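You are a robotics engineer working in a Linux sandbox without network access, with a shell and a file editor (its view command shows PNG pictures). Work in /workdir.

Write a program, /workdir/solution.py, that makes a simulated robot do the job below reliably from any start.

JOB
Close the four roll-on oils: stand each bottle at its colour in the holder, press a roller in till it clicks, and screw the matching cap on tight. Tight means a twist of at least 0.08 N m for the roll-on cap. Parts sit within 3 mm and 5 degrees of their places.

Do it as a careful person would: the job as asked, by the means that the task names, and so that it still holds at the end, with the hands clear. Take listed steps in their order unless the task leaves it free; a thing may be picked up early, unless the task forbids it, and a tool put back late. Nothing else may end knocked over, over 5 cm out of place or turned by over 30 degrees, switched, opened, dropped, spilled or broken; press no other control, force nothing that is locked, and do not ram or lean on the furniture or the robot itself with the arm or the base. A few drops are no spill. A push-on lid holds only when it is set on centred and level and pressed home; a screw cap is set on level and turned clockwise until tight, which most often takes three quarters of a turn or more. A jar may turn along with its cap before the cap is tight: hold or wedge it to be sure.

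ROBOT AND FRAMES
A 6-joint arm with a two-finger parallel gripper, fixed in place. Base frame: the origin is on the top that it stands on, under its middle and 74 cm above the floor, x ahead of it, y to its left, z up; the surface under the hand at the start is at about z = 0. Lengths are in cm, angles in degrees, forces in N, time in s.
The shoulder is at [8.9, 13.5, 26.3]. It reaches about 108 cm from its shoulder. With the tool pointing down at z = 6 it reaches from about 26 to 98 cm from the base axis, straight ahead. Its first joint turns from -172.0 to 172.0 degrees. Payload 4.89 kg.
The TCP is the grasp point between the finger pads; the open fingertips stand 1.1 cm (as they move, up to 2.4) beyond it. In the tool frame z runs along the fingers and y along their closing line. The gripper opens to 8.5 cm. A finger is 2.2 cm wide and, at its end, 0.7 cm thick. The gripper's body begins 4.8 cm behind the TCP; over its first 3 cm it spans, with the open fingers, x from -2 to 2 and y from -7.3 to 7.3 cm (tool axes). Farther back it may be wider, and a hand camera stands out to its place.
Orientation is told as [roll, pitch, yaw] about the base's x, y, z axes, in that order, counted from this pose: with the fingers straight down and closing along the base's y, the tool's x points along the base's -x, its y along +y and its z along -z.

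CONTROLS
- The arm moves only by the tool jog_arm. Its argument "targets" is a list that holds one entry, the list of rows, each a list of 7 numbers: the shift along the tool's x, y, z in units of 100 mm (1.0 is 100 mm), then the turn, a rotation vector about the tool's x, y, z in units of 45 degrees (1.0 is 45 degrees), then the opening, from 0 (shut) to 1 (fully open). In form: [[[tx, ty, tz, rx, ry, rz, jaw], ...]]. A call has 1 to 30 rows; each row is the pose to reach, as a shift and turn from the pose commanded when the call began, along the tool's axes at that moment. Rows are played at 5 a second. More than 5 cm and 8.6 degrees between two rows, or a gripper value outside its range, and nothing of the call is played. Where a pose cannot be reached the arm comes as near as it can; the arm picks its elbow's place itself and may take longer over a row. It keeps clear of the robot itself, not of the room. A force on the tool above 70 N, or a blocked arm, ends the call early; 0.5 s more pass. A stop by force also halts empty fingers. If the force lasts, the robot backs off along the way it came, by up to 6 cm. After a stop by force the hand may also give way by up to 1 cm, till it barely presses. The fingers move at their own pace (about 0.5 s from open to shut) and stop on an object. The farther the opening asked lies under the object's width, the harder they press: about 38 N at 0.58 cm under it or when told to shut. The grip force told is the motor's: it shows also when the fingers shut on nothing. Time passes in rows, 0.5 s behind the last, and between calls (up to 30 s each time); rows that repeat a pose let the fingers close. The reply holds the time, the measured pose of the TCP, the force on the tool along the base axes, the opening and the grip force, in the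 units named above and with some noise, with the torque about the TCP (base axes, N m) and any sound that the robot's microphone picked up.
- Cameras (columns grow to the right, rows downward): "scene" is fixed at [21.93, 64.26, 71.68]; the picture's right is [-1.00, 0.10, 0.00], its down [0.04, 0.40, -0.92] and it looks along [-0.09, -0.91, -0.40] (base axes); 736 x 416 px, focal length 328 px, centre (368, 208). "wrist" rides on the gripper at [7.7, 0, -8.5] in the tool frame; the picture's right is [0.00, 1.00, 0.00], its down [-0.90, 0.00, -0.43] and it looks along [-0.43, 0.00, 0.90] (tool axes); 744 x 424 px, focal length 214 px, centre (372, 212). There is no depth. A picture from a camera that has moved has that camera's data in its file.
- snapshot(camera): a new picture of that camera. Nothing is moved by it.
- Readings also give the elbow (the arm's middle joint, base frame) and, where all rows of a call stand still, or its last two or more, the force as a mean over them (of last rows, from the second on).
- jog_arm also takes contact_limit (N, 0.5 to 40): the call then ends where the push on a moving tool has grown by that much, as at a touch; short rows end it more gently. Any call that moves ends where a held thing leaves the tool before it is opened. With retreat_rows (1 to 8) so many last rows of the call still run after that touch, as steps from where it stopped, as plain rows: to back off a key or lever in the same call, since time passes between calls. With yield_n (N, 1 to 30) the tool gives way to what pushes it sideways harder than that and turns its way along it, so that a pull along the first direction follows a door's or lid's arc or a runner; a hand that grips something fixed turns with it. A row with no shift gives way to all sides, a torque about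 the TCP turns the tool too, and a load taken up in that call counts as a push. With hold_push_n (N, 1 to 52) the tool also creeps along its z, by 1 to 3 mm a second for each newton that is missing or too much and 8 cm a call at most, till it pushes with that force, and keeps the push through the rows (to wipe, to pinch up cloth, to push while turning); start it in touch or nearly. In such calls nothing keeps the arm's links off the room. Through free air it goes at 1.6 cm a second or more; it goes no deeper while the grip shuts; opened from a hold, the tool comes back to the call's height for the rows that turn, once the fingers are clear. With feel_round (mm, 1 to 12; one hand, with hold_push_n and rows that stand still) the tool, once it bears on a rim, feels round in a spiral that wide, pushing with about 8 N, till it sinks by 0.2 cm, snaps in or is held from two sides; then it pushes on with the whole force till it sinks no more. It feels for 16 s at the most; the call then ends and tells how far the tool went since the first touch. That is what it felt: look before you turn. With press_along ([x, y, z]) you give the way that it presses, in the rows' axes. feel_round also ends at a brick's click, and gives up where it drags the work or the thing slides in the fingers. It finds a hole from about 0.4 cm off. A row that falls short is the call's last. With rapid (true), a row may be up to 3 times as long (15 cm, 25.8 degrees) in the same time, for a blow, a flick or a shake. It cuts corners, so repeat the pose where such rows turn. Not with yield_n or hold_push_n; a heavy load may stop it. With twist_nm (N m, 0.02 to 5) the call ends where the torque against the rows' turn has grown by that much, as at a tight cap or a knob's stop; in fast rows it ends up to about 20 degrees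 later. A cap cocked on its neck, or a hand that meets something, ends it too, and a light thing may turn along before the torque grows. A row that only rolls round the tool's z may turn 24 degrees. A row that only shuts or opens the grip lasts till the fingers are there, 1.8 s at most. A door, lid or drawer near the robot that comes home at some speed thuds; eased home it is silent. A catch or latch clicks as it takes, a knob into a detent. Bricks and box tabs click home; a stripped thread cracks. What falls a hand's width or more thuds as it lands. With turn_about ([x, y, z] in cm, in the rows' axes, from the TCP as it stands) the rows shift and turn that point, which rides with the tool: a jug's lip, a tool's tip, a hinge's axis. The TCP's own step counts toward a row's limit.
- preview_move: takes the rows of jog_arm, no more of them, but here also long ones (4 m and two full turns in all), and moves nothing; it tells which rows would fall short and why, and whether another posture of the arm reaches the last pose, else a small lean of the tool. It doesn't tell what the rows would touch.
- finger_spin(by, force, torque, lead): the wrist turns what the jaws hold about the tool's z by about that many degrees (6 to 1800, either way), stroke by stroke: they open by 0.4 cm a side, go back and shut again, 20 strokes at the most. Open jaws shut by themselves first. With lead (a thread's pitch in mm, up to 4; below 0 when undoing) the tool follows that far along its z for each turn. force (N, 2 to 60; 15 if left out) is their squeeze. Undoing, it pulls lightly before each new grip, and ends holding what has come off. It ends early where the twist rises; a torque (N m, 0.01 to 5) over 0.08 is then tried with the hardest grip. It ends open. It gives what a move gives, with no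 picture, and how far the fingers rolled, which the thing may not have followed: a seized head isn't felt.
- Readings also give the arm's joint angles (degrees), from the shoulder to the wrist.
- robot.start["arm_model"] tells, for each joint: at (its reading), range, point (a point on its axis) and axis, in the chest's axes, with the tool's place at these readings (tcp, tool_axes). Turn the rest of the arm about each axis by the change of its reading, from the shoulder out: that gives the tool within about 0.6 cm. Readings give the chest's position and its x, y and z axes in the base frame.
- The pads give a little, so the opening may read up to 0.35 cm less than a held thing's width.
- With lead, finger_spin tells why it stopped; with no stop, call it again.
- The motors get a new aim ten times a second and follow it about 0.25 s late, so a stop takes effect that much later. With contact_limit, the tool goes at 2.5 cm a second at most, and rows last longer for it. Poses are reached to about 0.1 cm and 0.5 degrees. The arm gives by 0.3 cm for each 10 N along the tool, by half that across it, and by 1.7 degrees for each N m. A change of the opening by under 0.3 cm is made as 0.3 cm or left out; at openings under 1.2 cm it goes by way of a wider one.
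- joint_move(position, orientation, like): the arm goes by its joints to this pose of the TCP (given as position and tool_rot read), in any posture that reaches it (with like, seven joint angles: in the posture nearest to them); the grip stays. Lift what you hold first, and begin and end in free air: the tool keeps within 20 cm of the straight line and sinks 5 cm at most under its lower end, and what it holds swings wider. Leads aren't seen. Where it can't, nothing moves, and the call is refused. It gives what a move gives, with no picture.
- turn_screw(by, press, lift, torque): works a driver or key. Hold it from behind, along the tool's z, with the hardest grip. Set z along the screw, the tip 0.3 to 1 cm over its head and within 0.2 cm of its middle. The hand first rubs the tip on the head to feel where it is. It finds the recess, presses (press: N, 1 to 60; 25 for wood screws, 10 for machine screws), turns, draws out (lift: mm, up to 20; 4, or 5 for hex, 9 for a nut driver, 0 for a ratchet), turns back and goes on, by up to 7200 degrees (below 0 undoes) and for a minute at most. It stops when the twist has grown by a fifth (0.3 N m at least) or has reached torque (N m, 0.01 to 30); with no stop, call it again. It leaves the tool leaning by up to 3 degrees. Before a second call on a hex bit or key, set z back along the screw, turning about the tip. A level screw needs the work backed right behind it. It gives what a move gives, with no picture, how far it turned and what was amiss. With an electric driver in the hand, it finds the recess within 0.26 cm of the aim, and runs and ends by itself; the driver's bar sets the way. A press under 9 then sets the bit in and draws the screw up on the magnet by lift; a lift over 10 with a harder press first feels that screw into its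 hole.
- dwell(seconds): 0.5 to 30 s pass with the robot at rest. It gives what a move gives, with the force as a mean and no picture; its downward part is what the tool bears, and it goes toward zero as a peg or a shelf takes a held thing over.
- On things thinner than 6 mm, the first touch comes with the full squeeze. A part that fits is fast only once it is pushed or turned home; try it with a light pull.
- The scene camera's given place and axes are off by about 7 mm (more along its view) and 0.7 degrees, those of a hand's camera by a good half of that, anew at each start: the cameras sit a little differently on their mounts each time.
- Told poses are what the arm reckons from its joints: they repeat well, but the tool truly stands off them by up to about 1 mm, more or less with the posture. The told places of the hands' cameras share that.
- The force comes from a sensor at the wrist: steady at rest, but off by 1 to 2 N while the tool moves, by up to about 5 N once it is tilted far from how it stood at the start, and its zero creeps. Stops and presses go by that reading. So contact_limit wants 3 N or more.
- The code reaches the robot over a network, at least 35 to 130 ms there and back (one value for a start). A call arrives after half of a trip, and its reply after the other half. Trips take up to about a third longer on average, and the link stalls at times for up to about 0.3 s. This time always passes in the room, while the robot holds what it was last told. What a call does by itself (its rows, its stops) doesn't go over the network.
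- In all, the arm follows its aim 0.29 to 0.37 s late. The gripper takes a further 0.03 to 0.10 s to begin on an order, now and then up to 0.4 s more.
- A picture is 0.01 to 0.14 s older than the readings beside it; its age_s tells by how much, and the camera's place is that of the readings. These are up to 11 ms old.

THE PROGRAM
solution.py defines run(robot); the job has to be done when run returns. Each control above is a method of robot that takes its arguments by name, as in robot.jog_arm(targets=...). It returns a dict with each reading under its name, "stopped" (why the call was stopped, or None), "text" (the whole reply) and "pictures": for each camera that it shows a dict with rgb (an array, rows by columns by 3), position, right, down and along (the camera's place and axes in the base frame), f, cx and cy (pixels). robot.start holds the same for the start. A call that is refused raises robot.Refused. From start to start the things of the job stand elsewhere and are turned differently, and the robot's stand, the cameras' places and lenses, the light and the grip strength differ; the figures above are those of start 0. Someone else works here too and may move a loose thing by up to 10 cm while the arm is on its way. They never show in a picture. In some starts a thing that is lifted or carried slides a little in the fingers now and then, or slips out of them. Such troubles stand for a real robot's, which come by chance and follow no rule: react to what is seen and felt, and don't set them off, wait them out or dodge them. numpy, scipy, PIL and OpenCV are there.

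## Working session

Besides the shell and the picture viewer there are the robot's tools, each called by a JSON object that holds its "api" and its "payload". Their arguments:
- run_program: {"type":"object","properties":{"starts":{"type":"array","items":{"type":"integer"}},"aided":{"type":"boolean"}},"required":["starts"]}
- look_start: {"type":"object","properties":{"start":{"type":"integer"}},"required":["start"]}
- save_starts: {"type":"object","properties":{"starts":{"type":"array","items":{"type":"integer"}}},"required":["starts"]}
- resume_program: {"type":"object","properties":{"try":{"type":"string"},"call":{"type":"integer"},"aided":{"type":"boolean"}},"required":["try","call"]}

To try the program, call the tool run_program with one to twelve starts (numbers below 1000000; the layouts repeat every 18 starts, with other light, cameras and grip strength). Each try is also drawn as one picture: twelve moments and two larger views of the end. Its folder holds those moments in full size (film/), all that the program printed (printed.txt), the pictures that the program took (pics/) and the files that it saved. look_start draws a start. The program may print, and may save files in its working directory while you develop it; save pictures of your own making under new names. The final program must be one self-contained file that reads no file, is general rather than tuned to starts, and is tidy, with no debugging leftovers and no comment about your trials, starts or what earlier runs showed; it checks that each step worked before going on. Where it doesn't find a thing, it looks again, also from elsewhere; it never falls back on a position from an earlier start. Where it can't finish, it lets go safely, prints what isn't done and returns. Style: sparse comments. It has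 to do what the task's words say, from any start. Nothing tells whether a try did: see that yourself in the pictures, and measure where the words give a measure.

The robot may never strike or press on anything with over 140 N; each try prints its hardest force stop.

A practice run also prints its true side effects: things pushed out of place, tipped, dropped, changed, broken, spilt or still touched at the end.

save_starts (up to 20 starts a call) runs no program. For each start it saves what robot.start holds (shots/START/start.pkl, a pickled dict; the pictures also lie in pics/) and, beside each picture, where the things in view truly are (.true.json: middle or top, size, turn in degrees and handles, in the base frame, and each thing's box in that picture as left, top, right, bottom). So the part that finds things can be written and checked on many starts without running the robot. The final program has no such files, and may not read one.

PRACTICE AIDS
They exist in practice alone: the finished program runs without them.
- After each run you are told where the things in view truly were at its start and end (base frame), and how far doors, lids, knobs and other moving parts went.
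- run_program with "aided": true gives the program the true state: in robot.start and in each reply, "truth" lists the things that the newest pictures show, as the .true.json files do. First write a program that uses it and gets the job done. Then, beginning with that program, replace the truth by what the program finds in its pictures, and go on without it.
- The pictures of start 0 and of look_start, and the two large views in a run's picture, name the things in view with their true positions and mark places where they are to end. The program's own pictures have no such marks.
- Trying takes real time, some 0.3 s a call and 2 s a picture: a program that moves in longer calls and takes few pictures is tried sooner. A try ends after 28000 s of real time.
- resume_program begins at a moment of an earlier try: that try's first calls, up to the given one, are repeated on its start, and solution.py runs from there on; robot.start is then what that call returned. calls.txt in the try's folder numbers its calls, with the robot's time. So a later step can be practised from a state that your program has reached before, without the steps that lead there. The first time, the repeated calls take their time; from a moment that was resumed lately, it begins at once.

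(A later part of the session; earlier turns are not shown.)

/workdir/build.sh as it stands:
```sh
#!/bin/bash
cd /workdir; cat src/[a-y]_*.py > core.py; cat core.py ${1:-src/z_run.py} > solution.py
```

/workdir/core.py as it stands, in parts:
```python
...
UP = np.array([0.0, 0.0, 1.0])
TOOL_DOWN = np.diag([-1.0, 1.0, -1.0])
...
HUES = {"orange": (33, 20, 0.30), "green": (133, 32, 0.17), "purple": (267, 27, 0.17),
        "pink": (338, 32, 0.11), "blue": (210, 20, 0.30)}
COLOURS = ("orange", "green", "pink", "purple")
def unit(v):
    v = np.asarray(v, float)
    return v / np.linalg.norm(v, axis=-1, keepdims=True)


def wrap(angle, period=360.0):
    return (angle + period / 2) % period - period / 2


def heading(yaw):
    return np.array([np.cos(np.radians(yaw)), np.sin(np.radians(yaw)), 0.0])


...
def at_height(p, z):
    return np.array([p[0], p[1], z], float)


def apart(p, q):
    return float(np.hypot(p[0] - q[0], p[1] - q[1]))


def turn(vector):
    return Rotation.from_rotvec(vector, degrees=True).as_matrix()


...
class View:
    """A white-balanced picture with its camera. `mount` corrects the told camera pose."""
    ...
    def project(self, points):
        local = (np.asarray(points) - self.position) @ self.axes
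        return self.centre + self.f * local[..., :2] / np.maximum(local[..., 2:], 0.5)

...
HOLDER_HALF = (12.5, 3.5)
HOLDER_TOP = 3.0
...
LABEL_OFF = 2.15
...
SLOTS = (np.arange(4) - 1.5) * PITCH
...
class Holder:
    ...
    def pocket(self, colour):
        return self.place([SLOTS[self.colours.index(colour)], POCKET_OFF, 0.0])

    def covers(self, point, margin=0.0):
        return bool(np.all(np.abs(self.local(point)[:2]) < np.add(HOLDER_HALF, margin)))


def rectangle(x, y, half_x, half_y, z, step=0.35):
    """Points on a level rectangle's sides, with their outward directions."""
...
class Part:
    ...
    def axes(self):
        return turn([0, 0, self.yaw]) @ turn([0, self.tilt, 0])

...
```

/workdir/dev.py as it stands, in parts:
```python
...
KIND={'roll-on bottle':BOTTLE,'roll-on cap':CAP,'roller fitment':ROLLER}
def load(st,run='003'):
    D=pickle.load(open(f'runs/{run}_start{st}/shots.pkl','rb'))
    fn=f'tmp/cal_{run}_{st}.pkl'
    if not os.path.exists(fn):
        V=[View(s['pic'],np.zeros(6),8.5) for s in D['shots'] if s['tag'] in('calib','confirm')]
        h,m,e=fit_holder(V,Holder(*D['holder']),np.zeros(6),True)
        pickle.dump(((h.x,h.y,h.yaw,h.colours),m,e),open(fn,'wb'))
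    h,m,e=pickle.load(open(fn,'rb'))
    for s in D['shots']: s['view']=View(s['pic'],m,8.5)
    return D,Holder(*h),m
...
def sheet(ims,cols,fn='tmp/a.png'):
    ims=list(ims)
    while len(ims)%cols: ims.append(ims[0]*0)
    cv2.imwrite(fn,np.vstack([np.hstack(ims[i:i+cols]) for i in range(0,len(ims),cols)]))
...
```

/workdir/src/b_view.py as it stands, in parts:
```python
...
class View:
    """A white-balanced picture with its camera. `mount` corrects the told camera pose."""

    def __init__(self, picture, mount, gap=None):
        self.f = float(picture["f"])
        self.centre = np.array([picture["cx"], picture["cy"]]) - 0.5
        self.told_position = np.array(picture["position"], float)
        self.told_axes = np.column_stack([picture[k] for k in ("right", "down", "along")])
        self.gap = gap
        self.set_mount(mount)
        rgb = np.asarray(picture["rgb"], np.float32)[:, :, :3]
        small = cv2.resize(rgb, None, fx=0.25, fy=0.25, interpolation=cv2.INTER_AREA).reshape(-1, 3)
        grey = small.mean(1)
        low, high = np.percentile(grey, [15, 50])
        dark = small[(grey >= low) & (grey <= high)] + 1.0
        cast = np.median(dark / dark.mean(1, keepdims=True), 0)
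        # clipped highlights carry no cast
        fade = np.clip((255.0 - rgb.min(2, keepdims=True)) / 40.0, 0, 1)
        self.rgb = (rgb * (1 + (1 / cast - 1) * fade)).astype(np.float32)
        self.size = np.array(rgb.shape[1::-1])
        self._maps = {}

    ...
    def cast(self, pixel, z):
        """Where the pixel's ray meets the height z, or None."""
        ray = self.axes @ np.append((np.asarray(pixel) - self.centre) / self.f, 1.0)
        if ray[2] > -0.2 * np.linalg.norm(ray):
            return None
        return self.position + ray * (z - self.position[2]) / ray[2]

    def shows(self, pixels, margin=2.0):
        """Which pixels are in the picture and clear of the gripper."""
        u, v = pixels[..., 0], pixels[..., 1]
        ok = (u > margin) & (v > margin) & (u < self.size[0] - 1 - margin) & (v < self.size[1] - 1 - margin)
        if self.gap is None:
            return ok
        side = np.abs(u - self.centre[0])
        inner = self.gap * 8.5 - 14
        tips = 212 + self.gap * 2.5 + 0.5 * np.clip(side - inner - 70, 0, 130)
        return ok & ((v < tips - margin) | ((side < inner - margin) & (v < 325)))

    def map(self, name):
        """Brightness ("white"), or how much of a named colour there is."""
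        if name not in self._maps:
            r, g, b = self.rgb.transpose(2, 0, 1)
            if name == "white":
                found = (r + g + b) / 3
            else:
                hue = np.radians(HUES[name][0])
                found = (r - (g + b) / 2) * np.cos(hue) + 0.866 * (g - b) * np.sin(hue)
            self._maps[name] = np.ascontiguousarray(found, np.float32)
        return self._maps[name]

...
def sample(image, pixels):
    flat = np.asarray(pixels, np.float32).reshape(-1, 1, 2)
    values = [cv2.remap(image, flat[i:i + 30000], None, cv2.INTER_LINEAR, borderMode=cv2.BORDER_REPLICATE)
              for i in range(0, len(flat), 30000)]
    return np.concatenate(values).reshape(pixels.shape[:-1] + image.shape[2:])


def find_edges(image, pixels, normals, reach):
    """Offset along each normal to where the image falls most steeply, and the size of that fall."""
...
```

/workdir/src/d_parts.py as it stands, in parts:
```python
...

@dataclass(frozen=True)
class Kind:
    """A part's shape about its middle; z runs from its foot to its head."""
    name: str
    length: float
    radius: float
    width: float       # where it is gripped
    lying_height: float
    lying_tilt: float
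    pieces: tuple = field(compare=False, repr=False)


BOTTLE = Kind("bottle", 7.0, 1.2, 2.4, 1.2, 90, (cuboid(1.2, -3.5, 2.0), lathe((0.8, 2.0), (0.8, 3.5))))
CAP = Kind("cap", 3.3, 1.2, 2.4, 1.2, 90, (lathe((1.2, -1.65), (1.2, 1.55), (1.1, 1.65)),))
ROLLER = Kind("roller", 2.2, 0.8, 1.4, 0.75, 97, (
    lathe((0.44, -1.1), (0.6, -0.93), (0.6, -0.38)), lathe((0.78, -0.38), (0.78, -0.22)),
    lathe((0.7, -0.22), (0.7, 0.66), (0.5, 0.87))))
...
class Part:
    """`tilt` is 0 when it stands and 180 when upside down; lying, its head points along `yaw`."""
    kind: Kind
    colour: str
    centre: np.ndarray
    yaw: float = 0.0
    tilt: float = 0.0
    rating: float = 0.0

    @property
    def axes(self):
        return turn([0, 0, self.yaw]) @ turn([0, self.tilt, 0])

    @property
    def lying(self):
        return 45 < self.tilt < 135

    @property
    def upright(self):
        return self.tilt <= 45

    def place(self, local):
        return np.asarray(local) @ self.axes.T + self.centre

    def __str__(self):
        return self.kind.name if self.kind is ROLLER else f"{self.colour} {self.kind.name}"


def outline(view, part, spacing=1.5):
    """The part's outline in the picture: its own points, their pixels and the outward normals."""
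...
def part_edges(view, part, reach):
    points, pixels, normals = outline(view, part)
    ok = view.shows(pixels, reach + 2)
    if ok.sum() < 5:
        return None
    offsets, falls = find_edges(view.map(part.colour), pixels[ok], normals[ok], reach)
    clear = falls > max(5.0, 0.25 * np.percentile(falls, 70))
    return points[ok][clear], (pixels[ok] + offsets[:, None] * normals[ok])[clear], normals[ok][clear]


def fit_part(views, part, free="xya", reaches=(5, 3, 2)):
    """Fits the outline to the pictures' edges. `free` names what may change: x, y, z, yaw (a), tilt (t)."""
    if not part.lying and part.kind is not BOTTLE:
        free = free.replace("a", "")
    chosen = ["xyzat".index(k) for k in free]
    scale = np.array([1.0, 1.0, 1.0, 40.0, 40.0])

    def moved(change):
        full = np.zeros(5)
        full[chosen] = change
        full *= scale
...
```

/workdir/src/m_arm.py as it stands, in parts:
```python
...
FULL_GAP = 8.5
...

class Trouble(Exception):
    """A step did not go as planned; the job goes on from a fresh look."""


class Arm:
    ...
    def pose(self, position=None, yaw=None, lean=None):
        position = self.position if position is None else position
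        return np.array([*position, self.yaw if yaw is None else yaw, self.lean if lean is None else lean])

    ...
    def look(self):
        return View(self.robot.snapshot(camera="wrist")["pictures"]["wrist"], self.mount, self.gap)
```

{"api": "run_program", "payload": {"starts": [1]}}

```text
start 1: the program ran to its end; ended at 39 s after 24 calls; force stops 0; side effects: none; picture: runs/005_start1/film.png
truly, at the start (base frame, cm): roll-on bottle middle [58.8, -20.0, 3.5], turned -101.0 degrees; roll-on bottle middle [50.0, -37.4, 3.5], turned -169.0 degrees; roll-on bottle middle [54.5, -39.3, 3.5], turned 20.0 degrees; roll-on bottle middle [72.2, -31.4, 3.5], turned -121.0 degrees; roller fitment middle [36.8, -34.8, 0.7], turned -139.0 degrees; roll-on cap middle [43.4, -19.6, 1.2], turned 156.0 degrees; roller fitment middle [27.5, -22.1, 0.7], turned -86.0 degrees; roll-on cap middle [56.4, -14.6, 1.2], turned -12.0 degrees; roller fitment middle [21.7, -22.8, 0.7], turned -80.0 degrees; roll-on cap middle [31.1, -14.1, 1.2], turned 2.0 degrees; roller fitment middle [41.9, -39.8, 0.7], turned -73.0 degrees; roll-on cap middle [44.4, -11.7, 1.2], turned 21.0 degrees; roll-on leaflet middle [41.3, -54.0, 13.3], turned 178.0 degrees
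truly, at the end (base frame, cm): roll-on bottle middle [58.8, -20.0, 3.5], turned -101.0 degrees; roll-on bottle middle [50.0, -37.4, 3.5], turned -169.0 degrees; roll-on bottle middle [54.5, -39.3, 3.5], turned 20.0 degrees; roll-on bottle middle [72.2, -31.4, 3.5], turned -121.0 degrees; roller fitment middle [36.8, -34.8, 0.7], turned -139.0 degrees; roll-on cap middle [43.4, -19.6, 1.2], turned 156.0 degrees; roller fitment middle [27.5, -22.1, 0.7], turned -86.0 degrees; roll-on cap middle [56.4, -14.6, 1.2], turned -12.0 degrees; roller fitment middle [21.7, -22.8, 0.7], turned -80.0 degrees; roll-on cap middle [31.1, -14.1, 1.2], turned 2.0 degrees; roller fitment middle [41.9, -39.8, 0.7], turned -73.0 degrees; roll-on cap middle [44.4, -11.7, 1.2], turned 21.0 degrees; roller block middle [15.5, -32.0, 0.9], turned 180.0 degrees; roll-on leaflet middle [41.3, -54.0, 13.3], turned 178.0 degrees
move [-0.04  0.01 -0.06] [ 0.01  0.32 -0.2 ] | dw [-0.06 -0.02 -0.05] [ 0.07  0.19 -0.1 ]
move [-0.04 -0.04  0.02] [0.3 0.1 0.1] | dw [-0.03 -0.03  0.02] [0.2 0.1 0.2]
move [-0.03 -0.02 -0.01] [0.2 0.2 0.2] | dw [-0.03 -0.02  0.02] [0.2 0.1 0.2]
move [-0.03 -0.04  0.  ] [0.2 0.1 0.2] | dw [-0.03 -0.04  0.  ] [0.2 0.1 0.2]
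move [-0.08 -0.04  0.  ] [0.2 0.1 0.2] | dw [-0.08 -0.04  0.  ] [0.2 0.1 0.2]
move [ 0.01 -0.05 -0.01] [0.2 0.1 0.2] | dw [ 0.01 -0.05 -0.01] [0.2 0.1 0.2]
move [-0.06  0.   -0.05] [0.2 0.1 0.2] | dw [-0.05  0.   -0.04] [0.2 0.1 0.2]
move [-0.03 -0.05 -0.03] [0.2 0.1 0.2] | dw [-0.03 -0.05 -0.03] [0.2 0.1 0.2]
move [-0.02 -0.05  0.02] [0.2 0.1 0.2] | dw [-0.02 -0.04  0.01] [0.2 0.1 0.2]
move [-0.04 -0.05  0.04] [0.2 0.1 0.2] | dw [-0.04 -0.05  0.03] [0.2 0.1 0.2]
move [-0.03 -0.04 -0.01] [-0.  -0.1 -0.1] | dw [-0.03 -0.04 -0.01] [-0.  -0.1 -0.2]
move [-0.06 -0.03  0.03] [ 0.   0.  -0.2] | dw [-0.06 -0.03  0.04] [-0.  -0.1 -0.2]
```

```bash
cd /workdir; cat > t8.py <<'EOF'
from dev import *
ims=[]
for st in (13,7):
    D,h,m=load(st)
    L=[t for t in D['things'] if 'leaflet' in t['name']][0]; print(st,L,h)
    R=turn([0,0,L['yaw']]); c=at_height(L['centre'],0)
    for s in [s for s in D['shots'] if s['tag']=='survey'][:2]:
        v=s['view']; im=np.clip(v.rgb*1.3,0,255).astype(np.uint8)[:,:,::-1].copy()
        def line(P,col):
            P=np.array(P,float)
            for a,b in zip(P,np.roll(P,-1,0)):
                q=a+(b-a)*np.linspace(0,1,40)[:,None]; q=q[(q-v.position)@v.axes[:,2]>1]
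                for p in v.project(q): cv2.circle(im,tuple(np.round(p).astype(int)),1,col,-1)
        line(np.array([[-21,-9.65,0],[21,-9.65,0],[21,3.75,26.5],[-21,3.75,26.5]])@R.T+c,(0,0,255))
        line([[-18,-15,10],[18,-15,10],[18,15,10],[-18,15,10]],(0,255,255))
        ims.append(im)
sheet(ims,2)
for s in (0,3,13,17):
    d=pickle.load(open(f'shots/{s}/start.pkl','rb')); print(d['chest position'],d['arm_model']['point'][0])
EOF
python3 t8.py
```

```text
13 {'name': 'roll-on leaflet', 'centre': [-5.4, -57.3, 13.3], 'size': [42.0, 19.3, 26.5], 'yaw': 92.0, 'tilt': 0, 'foot_top_z': [0.0, 26.5]} Holder(x=np.float64(21.521774674606984), y=np.float64(-50.081975053953286), yaw=np.float64(-90.01559470546525), colours=('orange', 'green', 'pink', 'purple'))
7 {'name': 'roll-on leaflet', 'centre': [48.6, -53.3, 13.3], 'size': [42.0, 19.3, 26.5], 'yaw': 174.0, 'tilt': 0, 'foot_top_z': [0.0, 26.5]} Holder(x=np.float64(49.8857520649513), y=np.float64(-28.56520825311058), yaw=np.float64(0.083894190469151), colours=('orange', 'green', 'pink', 'purple'))
[0.01, 0.01, 26.3] [6.0, 0.0, 0.0]
[0.01, -0.01, 26.29] [6.0, 0.0, 0.0]
[0.01, -0.01, 26.29] [6.0, 0.0, 0.0]
[0.0, 0.02, 26.3] [6.0, 0.0, 0.0]
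```

View /workdir/tmp/a.png

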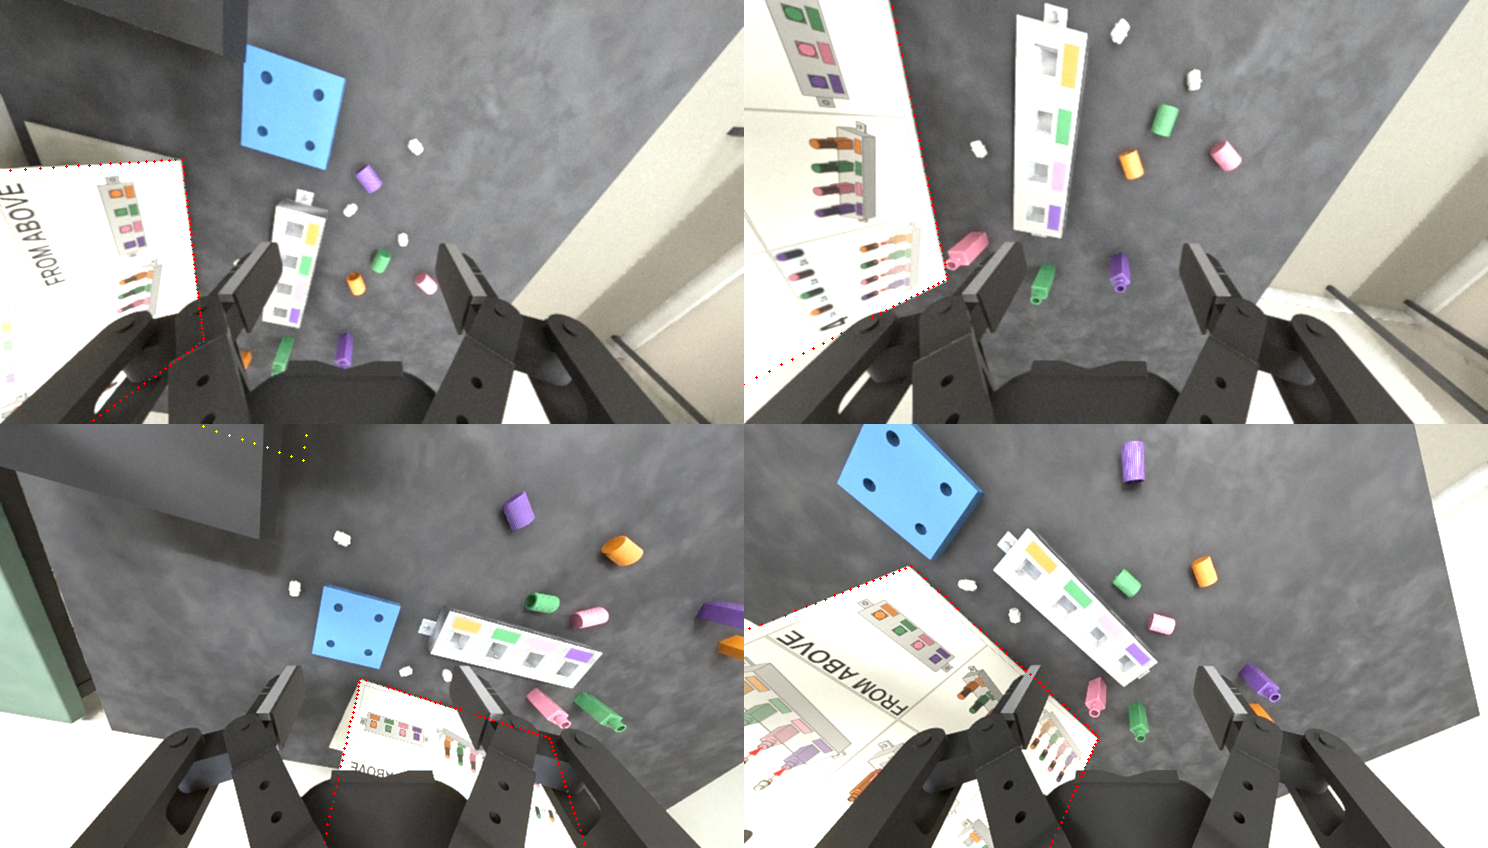

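```bash
cd /workdir; cat > t9.py <<'EOF'
from dev import *
D,h,m=load(7); last=None
for s in D['shots']:
    for t in s['truth']:
        if 'leaflet' in t['name']:
            if t['centre']!=last: print('card',t['centre'],t['yaw'],'at',s['tag'],s['reply']['position'],s['reply']['tool_rot'],s['reply']['joint angles'],'prev',prev if last else '')
            last=t['centre']
    prev=(s['tag'],s['reply']['position'],s['reply']['tool_rot'])
def tri(rays):
    A=sum(np.eye(3)-np.outer(d,d) for p,d in rays); b=sum((np.eye(3)-np.outer(d,d))@p for p,d in rays); return np.linalg.solve(A,b)
def ray(v,px): return v.position,unit(v.axes@np.append((np.array(px)-v.centre)/v.f,1))
sv=lambda st:[s for s in load(st)[0]['shots'] if s['tag']=='survey'][0]['view']
sc=lambda s:View(pickle.load(open(f'shots/{s}/start.pkl','rb'))['pictures']['scene'],np.zeros(6))
print(tri([ray(sv(13),(222,55)),ray(sv(7),(260,115)),ray(sc(2),(304,316)),ray(sc(3),(260,289))]))
print(tri([ray(sc(0),(372,366)),ray(sc(3),(226,156)),ray(sc(12),(486,292))]))
print(tri([ray(sc(0),(488,358)),ray(sc(12),(630,296))]))
EOF
python3 t9.py
```

```text
card [48.6, -53.3, 13.3] 174.0 at confirm [53.67, -26.48, 24.07] [0.0, 0.0, -45.2] [-43.3, 12.1, 0.0, 107.9, 120.0, 90.0, 1.9] prev 
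card [48.6, -53.9, 13.3] 175.0 at ('part', 'roller fitment', [35.9, -37.4, 0.7]) [38.05, -42.66, 6.07] [-0.1, -0.1, -67.6] [-67.6, 29.1, 0.0, 118.6, 147.8, 90.1, 0.0] prev (('part', 'roll-on cap', [50.5, -20.8, 1.2]), [55.44, -18.01, 6.03], [0.0, 0.1, 29.5])
[ 15.04 -22.15   8.91]
[16.16  8.95 11.04]
[-11.5    9.94  12.55]
```

```bash
cd /workdir; python3 - <<'EOF'
s=open('src/b_view.py').read()
s=s.replace('''    """A white-balanced picture with its camera. `mount` corrects the told camera pose."""

    def __init__(self, picture, mount, gap=None):''','''    """A white-balanced picture with its camera.

    `mount` corrects the told camera pose; `tips` are corners of the two fingertips.
    """

    def __init__(self, picture, mount, tips=None):''')
s=s.replace("        self.gap = gap\n","        self.tips = tips\n")
a=s.index("        if self.gap is None:"); b=s.index("    def map(self")
s=s[:a]+'''        if self.tips is None:
            return ok
        tips = self.project(self.tips)
        middle, inner = tips[:, 0].mean(), np.abs(tips[:, 0] - tips[:, 0].mean()).min()
        side = np.abs(u - middle)
        top = tips[:, 1].min() + 0.45 * np.clip(side - inner - 25, 0, 240)
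        return ok & ((v < top - margin) | ((side < inner - margin) & (v < tips[:, 1].min() + 80)))

'''+s[b:]
s=s.replace('''                found = (r + g + b) / 3
''','''                found = (r + g + b) / 3
            elif name == "pale":
                found = self.map("pink") + 0.4 * self.map("white")
''')
s=s.replace('''        """Brightness ("white"), or how much of a named colour there is."""''','''        """Brightness ("white"), how much of a named colour there is, or pink that may be washed out ("pale")."""''')
open('src/b_view.py','w').write(s)
s=open('src/d_parts.py').read()
s=s.replace('''    def place(self, local):
        return np.asarray(local) @ self.axes.T + self.centre
''','''    @property
    def shade(self):
        return "pale" if self.kind is CAP and self.colour == "pink" else self.colour

    def place(self, local):
        return np.asarray(local) @ self.axes.T + self.centre
''').replace("find_edges(view.map(part.colour), pixels[ok]","find_edges(view.map(part.shade), pixels[ok]")
s=s.replace("@dataclass\nclass Part:","@dataclass(eq=False)\nclass Part:")
s=s.replace("@dataclass(frozen=True)\nclass Kind:","@dataclass(eq=False)\nclass Kind:").replace("pieces: tuple = field(compare=False, repr=False)","pieces: tuple")
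s=s.replace("if not part.lying and part.kind is not BOTTLE:","if not part.lying and part.kind in (CAP, ROLLER):")
s+='''def rate_part(view, part):
    """The share of the part's outline that lies on an edge of its colour; None when out of sight."""
    _, pixels, normals = outline(view, part)
    ok = view.shows(pixels, 4)
    if len(pixels) < 10 or ok.mean() < 0.6:
        return None
    pixels, normals = pixels[ok], normals[ok]
    image, within = view.map(part.shade), pixels - 2.5 * normals
    inside, outside = (np.median(sample(image, p)) for p in (within, pixels + 3.5 * normals))
    tints = {c: np.mean(sample(view.map(c), within)) for c in HUES}
    tint = max(tints, key=tints.get)
    if part.kind is ROLLER:
        if inside < 1.25 * outside or tints[tint] > 0.2 * inside:
            return 0.0
    elif tint != part.colour or tints[tint] < 6:
        return 0.0
    offsets, falls = find_edges(image, pixels, normals, 2.5)
    offsets -= np.clip(np.median(offsets), -0.5, 0.5)
    return float(np.mean((falls > max(0.2 * (inside - outside), 4.0)) * np.exp(-offsets ** 2 / 1.3)))


def rated(views, part):
    """The part with its rating over those pictures that have it in sight; near ones count most."""
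    marks = [(r, np.linalg.norm(v.position - part.centre) ** -2) for v in views
             if (r := rate_part(v, part)) is not None]
    if not marks:
        return replace(part, rating=0.0)
    ratings, weights = np.array(marks).T
    return replace(part, rating=0.3 * ratings.max() + 0.7 * np.average(ratings, weights=weights))


def hollowness(views, cap, end):
    """How dark the cap's end face (-1 foot, 1 head) is within its rim: a sum of votes, above 0 if open."""
    angles = np.linspace(0, 2 * np.pi, 16, endpoint=False)
    ring = np.column_stack([np.cos(angles), np.sin(angles), 0 * angles])
    face = np.array([0, 0, end * CAP.length / 2])
    votes = 0.0
    for view in views:
        sight = view.position - cap.place(face)
        facing = end * unit(sight) @ cap.axes[:, 2]
        size = facing * view.f / np.linalg.norm(sight)
        rim, hole = (view.project(cap.place(ring * r + face)) for r in (1.03, 0.45))
        if size > 2.8 and view.shows(rim).all() and (rate_part(view, cap) or 0) > 0.4:
            light = view.map("white")
            ratio = np.median(sample(light, hole)) / np.median(sample(light, rim))
            votes += np.clip((0.86 - ratio) / 0.1, -1, 1) * (size / 6) ** 2
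    return votes


def face_cap(views, cap):
    """The cap with its head and foot the right way round."""
    if hollowness(views, cap, -1) >= hollowness(views, cap, 1):
        return cap
    return replace(cap, yaw=cap.yaw + 180) if cap.lying else replace(cap, tilt=180 - cap.tilt)


def silhouette(view, part, origin, shape, grow=0):
    mask = np.zeros(shape, np.uint8)
    for piece in part.kind.pieces:
        hull = cv2.convexHull((view.project(part.place(piece)) - origin).astype(np.float32))
        corners = np.round(np.clip(hull, -2000, 2000) * 8).astype(np.int32)
        cv2.fillConvexPoly(mask, corners, 1, shift=3)
        if grow:
            cv2.polylines(mask, [corners], True, 1, 2 * grow + 1, shift=3)
    return mask


def guesses(view, kind, colour, patch, origin, level):
    """For each way that the kind can rest, the pose whose silhouette best matches the patch."""
    rows, columns = np.nonzero(patch)
    pixel = np.array([columns.mean(), rows.mean()]) + origin
    lying = (kind.lying_height, kind.lying_tilt, range(0, 180 if kind is CAP else 360, 20))
    standing = (kind.length / 2, 0, range(0, 90 if kind is BOTTLE else 1, 22))
    found = []
    for height, tilt, yaws in (standing, lying):
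        centre = view.cast(pixel, height)
        if centre is None:
            continue
        centre = view.cast(pixel, height + level(centre))
        best = (0.5, None)
        for yaw in yaws:
            part = Part(kind, colour, centre, yaw, tilt)
            mask = silhouette(view, part, origin, patch.shape)
            if not 0.4 < mask.sum() / len(rows) < 2.5:
                break
            overlap = (mask & patch).sum() / (mask | patch).sum()
            if overlap > best[0]:
                best = (overlap, part)
        if best[1] is not None:
            found.append(best[1])
    return found


def settle(views, part):
    """Fits the part to the pictures and finds out which way round it is."""
    part = rated(views, fit_part(views, part))
    if part.kind is CAP:
        return face_cap(views, part)
    if part.lying:
        shift = heading(part.yaw) * (-0.23 if part.kind is ROLLER else 0.0)
        other = rated(views, fit_part(views, replace(part, yaw=part.yaw + 180, centre=part.centre + shift)))
        return max(part, other, key=lambda p: p.rating)
    return part


'''
open('src/d_parts.py','w').write(s)
EOF
cat > src/e_bench.py <<'EOF'
# ---------------------------------------------------------------- the bench and what is in the way

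CARD_HALF, CARD_HEIGHT, CARD_DEPTH = 21.0, 26.5, 19.3
CARD_SLOPE = np.radians(63)
BLOCK_HALF, BLOCK_TOP = 5.5, 1.8
POCKET_FLOOR = 0.6
STAND = (0.5, -6.3, 0.0, 15.0, 16.2, 10.0)   # the robot's own base plate: x, y, yaw, half sizes, top
SURE = 0.55


def spot_card(views, holder):
    """The leaning instruction card behind the holder: the middle of its foot and its yaw, or None."""
    slope = np.array([0, -np.cos(CARD_SLOPE), np.sin(CARD_SLOPE)])
    pairs = [([x, 0, 0] + 0.9 * slope, [x, 0.9, 0]) for x in np.linspace(-19, 19, 14)]
    pairs += [([side * (CARD_HALF - 0.9), 0, 0] + up * slope, [side * (CARD_HALF + 0.9), 0, 0] + up * slope)
              for side in (-1, 1) for up in (1, 2, 3.5, 5, 8, 12)]
    pairs = np.array(pairs, float)
    grid, steps = (np.arange(-20, 21, 1.5), np.arange(-30, -6, 1.0), np.arange(-20, 21, 2.5)), None
    for _ in range(2):
        poses = np.array(list(itertools.product(*grid)))
        turns = turn(poses[:, 2:] * UP)
        points = holder.place(np.einsum("nij,pkj->npki", turns, pairs) + (poses * [1, 1, 0])[:, None, None])
        total, count = np.zeros(points.shape[:2]), np.full(points.shape[:2], 0.3)
        for view in views:
            pixels = view.project(points)
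            seen = view.shows(pixels).all(2)
            light = np.log(sample(view.map("white"), pixels) + 5)
            total += seen * np.clip((light[..., 0] - light[..., 1]) / 0.5, -1, 1)
            count += seen
        ratings = (total / count).mean(1)
        best = poses[ratings >= ratings.max() - 0.01].mean(0)
        grid = [value + np.linspace(-1, 1, 9) * span for value, span in zip(best, (1.6, 1.2, 2.5))]
    if ratings.max() < 0.35:
        return None
    return holder.place([best[0], best[1], 0]), holder.yaw + best[2]


def spot_block(views):
    """The blue block as an obstacle, or None."""
    best = (0.6, None)
    for view in views:
        contours, _ = cv2.findContours(view.mask("blue"), cv2.RETR_EXTERNAL, cv2.CHAIN_APPROX_NONE)
        for contour in (c[::3, 0] for c in contours if len(c) > 100):
            points = [view.cast(pixel, BLOCK_TOP) for pixel in contour]
            if any(p is None for p in points):
                continue
            points = np.array(points, np.float32)[:, :2].copy()
            (x, y), sides, yaw = cv2.minAreaRect(points)
            rating = cv2.contourArea(points) / (2 * BLOCK_HALF) ** 2
            rating = min(rating, 1.0) - 0.1 * np.abs(np.subtract(sides, 2 * BLOCK_HALF)).sum()
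            if rating > best[0]:
                best = (rating, (x, y, yaw, sides[0] / 2, sides[1] / 2, BLOCK_TOP))
    return best[1]


def inside_box(point, box, margin=0.0):
    local = (at_height(point, 0) - at_height(box, 0)) @ turn([0, 0, box[2]])
    return abs(local[0]) < box[3] + margin and abs(local[1]) < box[4] + margin


class Bench:
    """What is known of the table: the fixed things, the loose parts, and how far each oil has come."""

    def __init__(self, holder):
        self.holder = holder
        self.card = None
        self.block = None
        self.parts = []
        self.trodden = [np.zeros(3)]
        self.done = {BOTTLE: set(), ROLLER: set(), CAP: set()}

    def seated(self, colour):
        centre = at_height(self.holder.pocket(colour), POCKET_FLOOR + BOTTLE.length / 2)
        return Part(BOTTLE, colour, centre, self.holder.yaw)

    def level(self, point):
        """The height of the surface at this place."""
        if self.holder.covers(point):
            return HOLDER_TOP
        return BLOCK_TOP if self.block and inside_box(point, self.block) else 0.0

    def on_table(self, point, margin):
        corners = np.array(self.trodden, np.float32)[:, :2].copy()
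        return cv2.pointPolygonTest(cv2.convexHull(corners), (float(point[0]), float(point[1])), True) > margin

    def find(self, kind, colour=None):
        return [p for p in self.parts if p.kind is kind and (kind is ROLLER or colour in (None, p.colour))]

    def missing(self):
        """Kind and colour of each loose part whose place isn't known."""
        wanted = [(kind, c) for kind in (BOTTLE, CAP) for c in COLOURS
                  if c not in self.done[kind] and not self.find(kind, c)]
        return wanted + [(ROLLER, "white")] * (len(COLOURS) - len(self.done[ROLLER]) - len(self.find(ROLLER)))

    def forget(self, part):
        self.parts = [p for p in self.parts if p is not part]

    def remember(self, part):
        same = self.find(part.kind, part.colour)
        if part.kind is ROLLER:
            same = [p for p in same if apart(p.centre, part.centre) < 1.3]
        self.parts = [p for p in self.parts if p not in same] + [part]
        return part

    def card_gap(self, points):
        local = (points - self.card[0]) @ turn([0, 0, self.card[1]])
        face = local[..., 1] * np.sin(CARD_SLOPE) + local[..., 2] * np.cos(CARD_SLOPE)
        outside = np.stack([np.abs(local[..., 0]) - CARD_HALF,
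                            np.max([face, -local[..., 1] - CARD_DEPTH, local[..., 2] - CARD_HEIGHT], 0)])
        return np.linalg.norm(np.maximum(outside, 0), axis=0) + np.minimum(outside.max(0), 0)

    def boxes(self, ignore=None):
        holder = self.holder
        found = [STAND, (holder.x, holder.y, holder.yaw, *HOLDER_HALF, HOLDER_TOP),
                 (holder.x, holder.y, holder.yaw, HOLDER_HALF[0] + 2.2, 1.2, 0.7)]
        found += [self.block] if self.block else []
        for part in self.parts + [self.seated(c) for c in self.done[BOTTLE]]:
            if part is ignore:
                continue
            (x, y, z), radius, half = part.centre, part.kind.radius, part.kind.length / 2
            if part.lying:
                found.append((x, y, part.yaw, half, radius, z + radius))
            elif part.kind is not BOTTLE:
                found.append((x, y, part.yaw, radius, radius, z + half))
            else:
                neck = (1.2, 2.0) if part.colour in self.done[CAP] else (0.8, 1.6 * (part.colour in self.done[ROLLER]))
                found += [(x, y, part.yaw, radius, radius, z + 2.0), (x, y, part.yaw, neck[0], neck[0], z + half + neck[1])]
        return np.array(found, float)

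    def clearance(self, spheres, boxes):
        """The least gap between spheres (x, y, z, radius) and the things on the table."""
        dx, dy = spheres[:, :1] - boxes[:, 0], spheres[:, 1:2] - boxes[:, 1]
        cos, sin = np.cos(np.radians(boxes[:, 2])), np.sin(np.radians(boxes[:, 2]))
        outside = np.stack([np.abs(dx * cos + dy * sin) - boxes[:, 3], np.abs(dy * cos - dx * sin) - boxes[:, 4],
                            spheres[:, 2:3] - boxes[:, 5]])
        gaps = (np.linalg.norm(np.maximum(outside, 0), axis=0) + np.minimum(outside.max(0), 0)).min(1)
        if self.card:
            gaps = np.minimum(gaps, self.card_gap(spheres[:, :3]) - 0.3)
        return float((gaps - spheres[:, 3]).min())

    def backdrop(self, view):
        """Mask of the holder, of what stands in it, and of the card."""
        shape = view.rgb.shape[:2]
        mask = np.zeros(shape, np.uint8)
        for colour in self.done[BOTTLE]:
            bottle = self.seated(colour)
            for rise in (0.0, 2.0):
                mask |= silhouette(view, replace(bottle, centre=bottle.centre + rise * UP), 0, shape, 3)
        faces = [self.holder.place(rectangle(s, LABEL_OFF, 2.3, 1.15, HOLDER_TOP)[0]) for s in SLOTS]
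        faces.append(self.holder.place(rectangle(0, 0, HOLDER_HALF[0] + 2.4, 1.4, 0.4)[0]))
        if self.card:
            slope = np.array([0, -np.cos(CARD_SLOPE), np.sin(CARD_SLOPE)])
            sheet = np.array([[x, 0, 0] + up * slope for x in np.linspace(-21, 21, 22) for up in np.arange(0.5, 30)])
            faces.append(sheet @ turn([0, 0, self.card[1]]).T + self.card[0])
        for face in faces:
            face = face[(face - view.position) @ view.axes[:, 2] > 2]
            if len(face) > 2:
                cv2.fillConvexPoly(mask, cv2.convexHull(np.round(view.project(face)).astype(np.int32)), 1)
        return mask

    def patches(self, view, explained):
        """Coloured or bright patches that nothing known accounts for: colour, mask and the mask's origin."""
        grey = cv2.GaussianBlur(view.map("white"), (0, 0), 0.8)
        masks = [(c, view.mask(c)) for c in COLOURS]
        masks += [("white", (grey > least).astype(np.uint8)) for least in (205, 135, 170, 100, 240, 70)]
        for colour, mask in masks:
            _, labels, stats, middles = cv2.connectedComponentsWithStats(mask)
            for index in np.nonzero((stats[1:, 4] > 40) & (stats[1:, 4] < 15000))[0] + 1:
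                left, top, width, height, count = stats[index]
                point = view.cast(middles[index], 1.0)
                if point is None or apart(point, view.position) > 1.3 * view.position[2]:
                    continue
                patch = labels[top:top + height, left:left + width] == index
                if explained[top:top + height, left:left + width][patch].mean() < 0.5 and view.shows(middles[index], 5):
                    yield colour, np.pad(patch, 12).astype(np.uint8), np.array([left - 12, top - 12])

    def scan(self, views):
        """Finds the parts in the pictures that aren't where they were thought to be."""
        sure = [p for p in self.parts if rated(views, p).rating > 0.4]
        for view in views:
            explained = self.backdrop(view)
            for part in sure:
                explained |= silhouette(view, part, 0, explained.shape, 3)
            for colour, patch, origin in self.patches(view, explained):
                kinds = [(ROLLER, colour), (CAP, "pink")] if colour == "white" else [(BOTTLE, colour), (CAP, colour)]
                options = [guess for kind, shade in kinds if shade not in self.done[kind]
                           for guess in guesses(view, kind, shade, patch, origin, self.level)]
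                options = [rated([view], fit_part([view], guess)) for guess in options]
                options = [settle(views, p) for p in options if p.rating > SURE]
                part = max(options, key=lambda p: p.rating, default=None)
                if part is None or part.rating < SURE:
                    continue
                rivals = [p for p in sure if p.kind is part.kind is not ROLLER and p.colour == part.colour]
                if all(rated(views, p).rating < part.rating for p in rivals):
                    sure = [p for p in sure if p not in rivals] + [self.remember(part)]
                    explained |= silhouette(view, part, 0, explained.shape, 3)


EOF
python3 - <<'EOF'
s=open('/workdir/src/e_bench.py').read()
s=s.replace("grid, steps = (np.arange(-20, 21, 1.5), np.arange(-30, -6, 1.0), np.arange(-20, 21, 2.5)), None","grid = (np.arange(-20, 21, 1.5), np.arange(-30, -6, 1.0), np.arange(-20, 21, 2.5))")
open('/workdir/src/e_bench.py','w').write(s)
s=open('/workdir/src/m_arm.py').read()
s=s.replace('''class Trouble(''','''def tip_reach(gap):
    """How far the fingertips stand beyond the TCP at this opening."""
    return np.sqrt(5.75 ** 2 - (3.7 - (FULL_GAP - gap) / 2) ** 2) - 3.3


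def tip_corners(position, axes, gap):
    corners = [(x, side * gap / 2, tip_reach(gap)) for x in (-1.1, 1.1) for side in (-1, 1)]
    return np.array(corners) @ axes.T + position


class Trouble(''')
s=s.replace("self.mount, self.gap)","self.mount, tip_corners(self.position, self.axes, self.gap))")
open('/workdir/src/m_arm.py','w').write(s)
s=open('/workdir/dev.py').read()
s=s.replace("View(s['pic'],np.zeros(6),8.5)","mkview(s,np.zeros(6))").replace("View(s['pic'],m,8.5)","mkview(s,m)")
s=s.replace("def load(","""def mkview(s,m):
    r=s['reply']; R=Rotation.from_euler('xyz',r['tool_rot'],degrees=True).as_matrix()@TOOL_DOWN
    return View(s['pic'],m,tip_corners(np.array(r['position']),R,r['finger_gap']))
def load(""")
open('/workdir/dev.py','w').write(s)
EOF
./build.sh /dev/null; cat > t10.py <<'EOF'
from dev import *
for st in (2,13,16,11,17,7):
    D,h,m=load(st)
    b=Bench(h); V=[s['view'] for s in D['shots'] if s['tag'] in('survey',)]
    t=time.time(); b.card=spot_card(V,h); b.block=spot_block(V); t1=time.time()-t
    L=[t for t in D['things'] if 'leaflet' in t['name']]
    print(st,'card',b.card,[(at_height(l['centre'],0)+turn([0,0,l['yaw']])@[0,-9.65,0],wrap(l['yaw']-180)) for l in L[:1]],'block',np.round(b.block,1) if b.block else None,round(t1,1))
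    t=time.time(); b.scan(V); print('  scan',round(time.time()-t,1),'missing',[(k.name,c) for k,c in b.missing()])
    o=[]
    for p in b.parts:
        T=[t for t in D['things'] if KIND.get(t['name']) is p.kind]; t=min(T,key=lambda t:apart(t['centre'],p.centre))
        o.append('%s%s %.2f e%.2f%s'%(p.colour[:2],p.kind.name[0],p.rating,apart(t['centre'],p.centre),'' if abs(t['tilt']-p.tilt)<5 else ' TILT'))
    print('  ',' | '.join(o))
EOF
time python3 t10.py
```

```text
2 card (array([ 47.28, -46.06,   0.  ]), np.float64(-1.0133755002111104)) [(array([ 47.64, -46.16,   0.  ]), -2.0)] block [ 25.5 -32.   89.9   5.9   5.8   1.8] 0.2
  scan 0.6 missing []
   orc 0.83 e0.20 | grc 0.89 e0.10 | grb 0.84 e0.16 | puc 0.92 e0.10 | whr 0.90 e0.02 | whr 0.85 e0.22 | pic 0.89 e0.15 | pib 0.91 e0.19 | whr 0.93 e0.22 | whr 0.83 e0.16 | orb 0.85 e0.24 | pub 0.81 e0.15
13 card (array([  4.03, -57.12,   0.  ]), np.float64(-88.09719192768746)) [(array([  4.24, -56.96,   0.  ]), -88.0)] block [ 17.9 -25.4   0.    5.8   5.7   1.8] 0.2
  scan 0.5 missing []
   orc 0.92 e0.14 | grc 0.96 e0.12 | pic 0.95 e0.16 | puc 0.86 e0.23 | whr 0.92 e0.15 | whr 0.95 e0.14 | whr 0.88 e0.12 | grb 0.93 e0.08 | pub 0.87 e0.19 | whr 0.96 e0.07 | orb 0.98 e0.19 | pib 0.90 e0.06
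16 card (array([ 54.39, -39.67,   0.  ]), np.float64(-4.750149700453255)) [(array([ 54.54, -39.59,   0.  ]), -5.0)] block [ 28.4 -25.8  85.2   5.7   5.6   1.8] 0.2
  scan 0.5 missing []
   orc 0.95 e0.15 | grc 0.88 e0.10 | puc 0.91 e0.15 | whr 0.94 e0.10 | whr 0.98 e0.08 | whr 0.95 e0.18 | whr 0.89 e0.06 | grb 0.91 e0.16 | pic 0.94 e0.13 | pib 0.93 e0.17 | orb 0.93 e0.22 | pub 0.91 e0.23
11 card (array([ 53.69, -40.64,   0.  ]), np.float64(0.22628030748647118)) [(array([ 53.93, -40.95,   0.  ]), 1.0)] block [ 30.4 -31.8  89.6   5.9   5.7   1.8] 0.2
  scan 0.6 missing []
   orc 0.88 e0.07 | grc 0.78 e0.10 | puc 0.80 e0.12 | whr 0.86 e0.19 | whr 0.78 e0.26 | whr 0.93 e0.14 | whr 0.92 e0.11 | grb 0.85 e0.14 | pic 0.94 e0.04 | pib 0.90 e0.10 | pub 0.74 e0.12 | orb 0.91 e0.12
17 card (array([  8.13, -53.48,   0.  ]), np.float64(-84.54671511231)) [(array([  8.31, -53.36,   0.  ]), -85.0)] block [ 17.8 -25.4   0.8   5.8   5.7   1.8] 0.2
  scan 0.5 missing []
   grc 0.88 e0.03 | pib 0.89 e0.14 | puc 0.89 e0.04 | whr 0.89 e0.10 | whr 0.69 e0.14 | whr 0.82 e0.13 | whr 0.88 e0.16 | orc 0.75 e0.04 | grb 0.86 e0.20 | pic 0.82 e0.02 | orb 0.95 e0.13 | pub 0.89 e0.17
7 card (array([ 49.01, -43.65,   0.  ]), np.float64(-5.711560354985395)) [(array([ 49.61, -43.7 ,   0.  ]), -6.0)] block [ 25.4 -31.9   0.4   5.7   5.9   1.8] 0.2
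  scan 0.6 missing []
   orc 0.92 e0.06 | grc 0.94 e0.10 | pic 0.79 e0.04 | puc 0.88 e0.16 | whr 0.91 e0.12 | whr 0.98 e0.19 | whr 0.93 e0.21 | grb 0.92 e0.11 | pib 0.87 e0.15 | whr 0.98 e0.16 | orb 0.92 e0.04 | pub 0.84 e0.08
real	0m11.671s
user	0m12.029s
sys	0m0.743s
```

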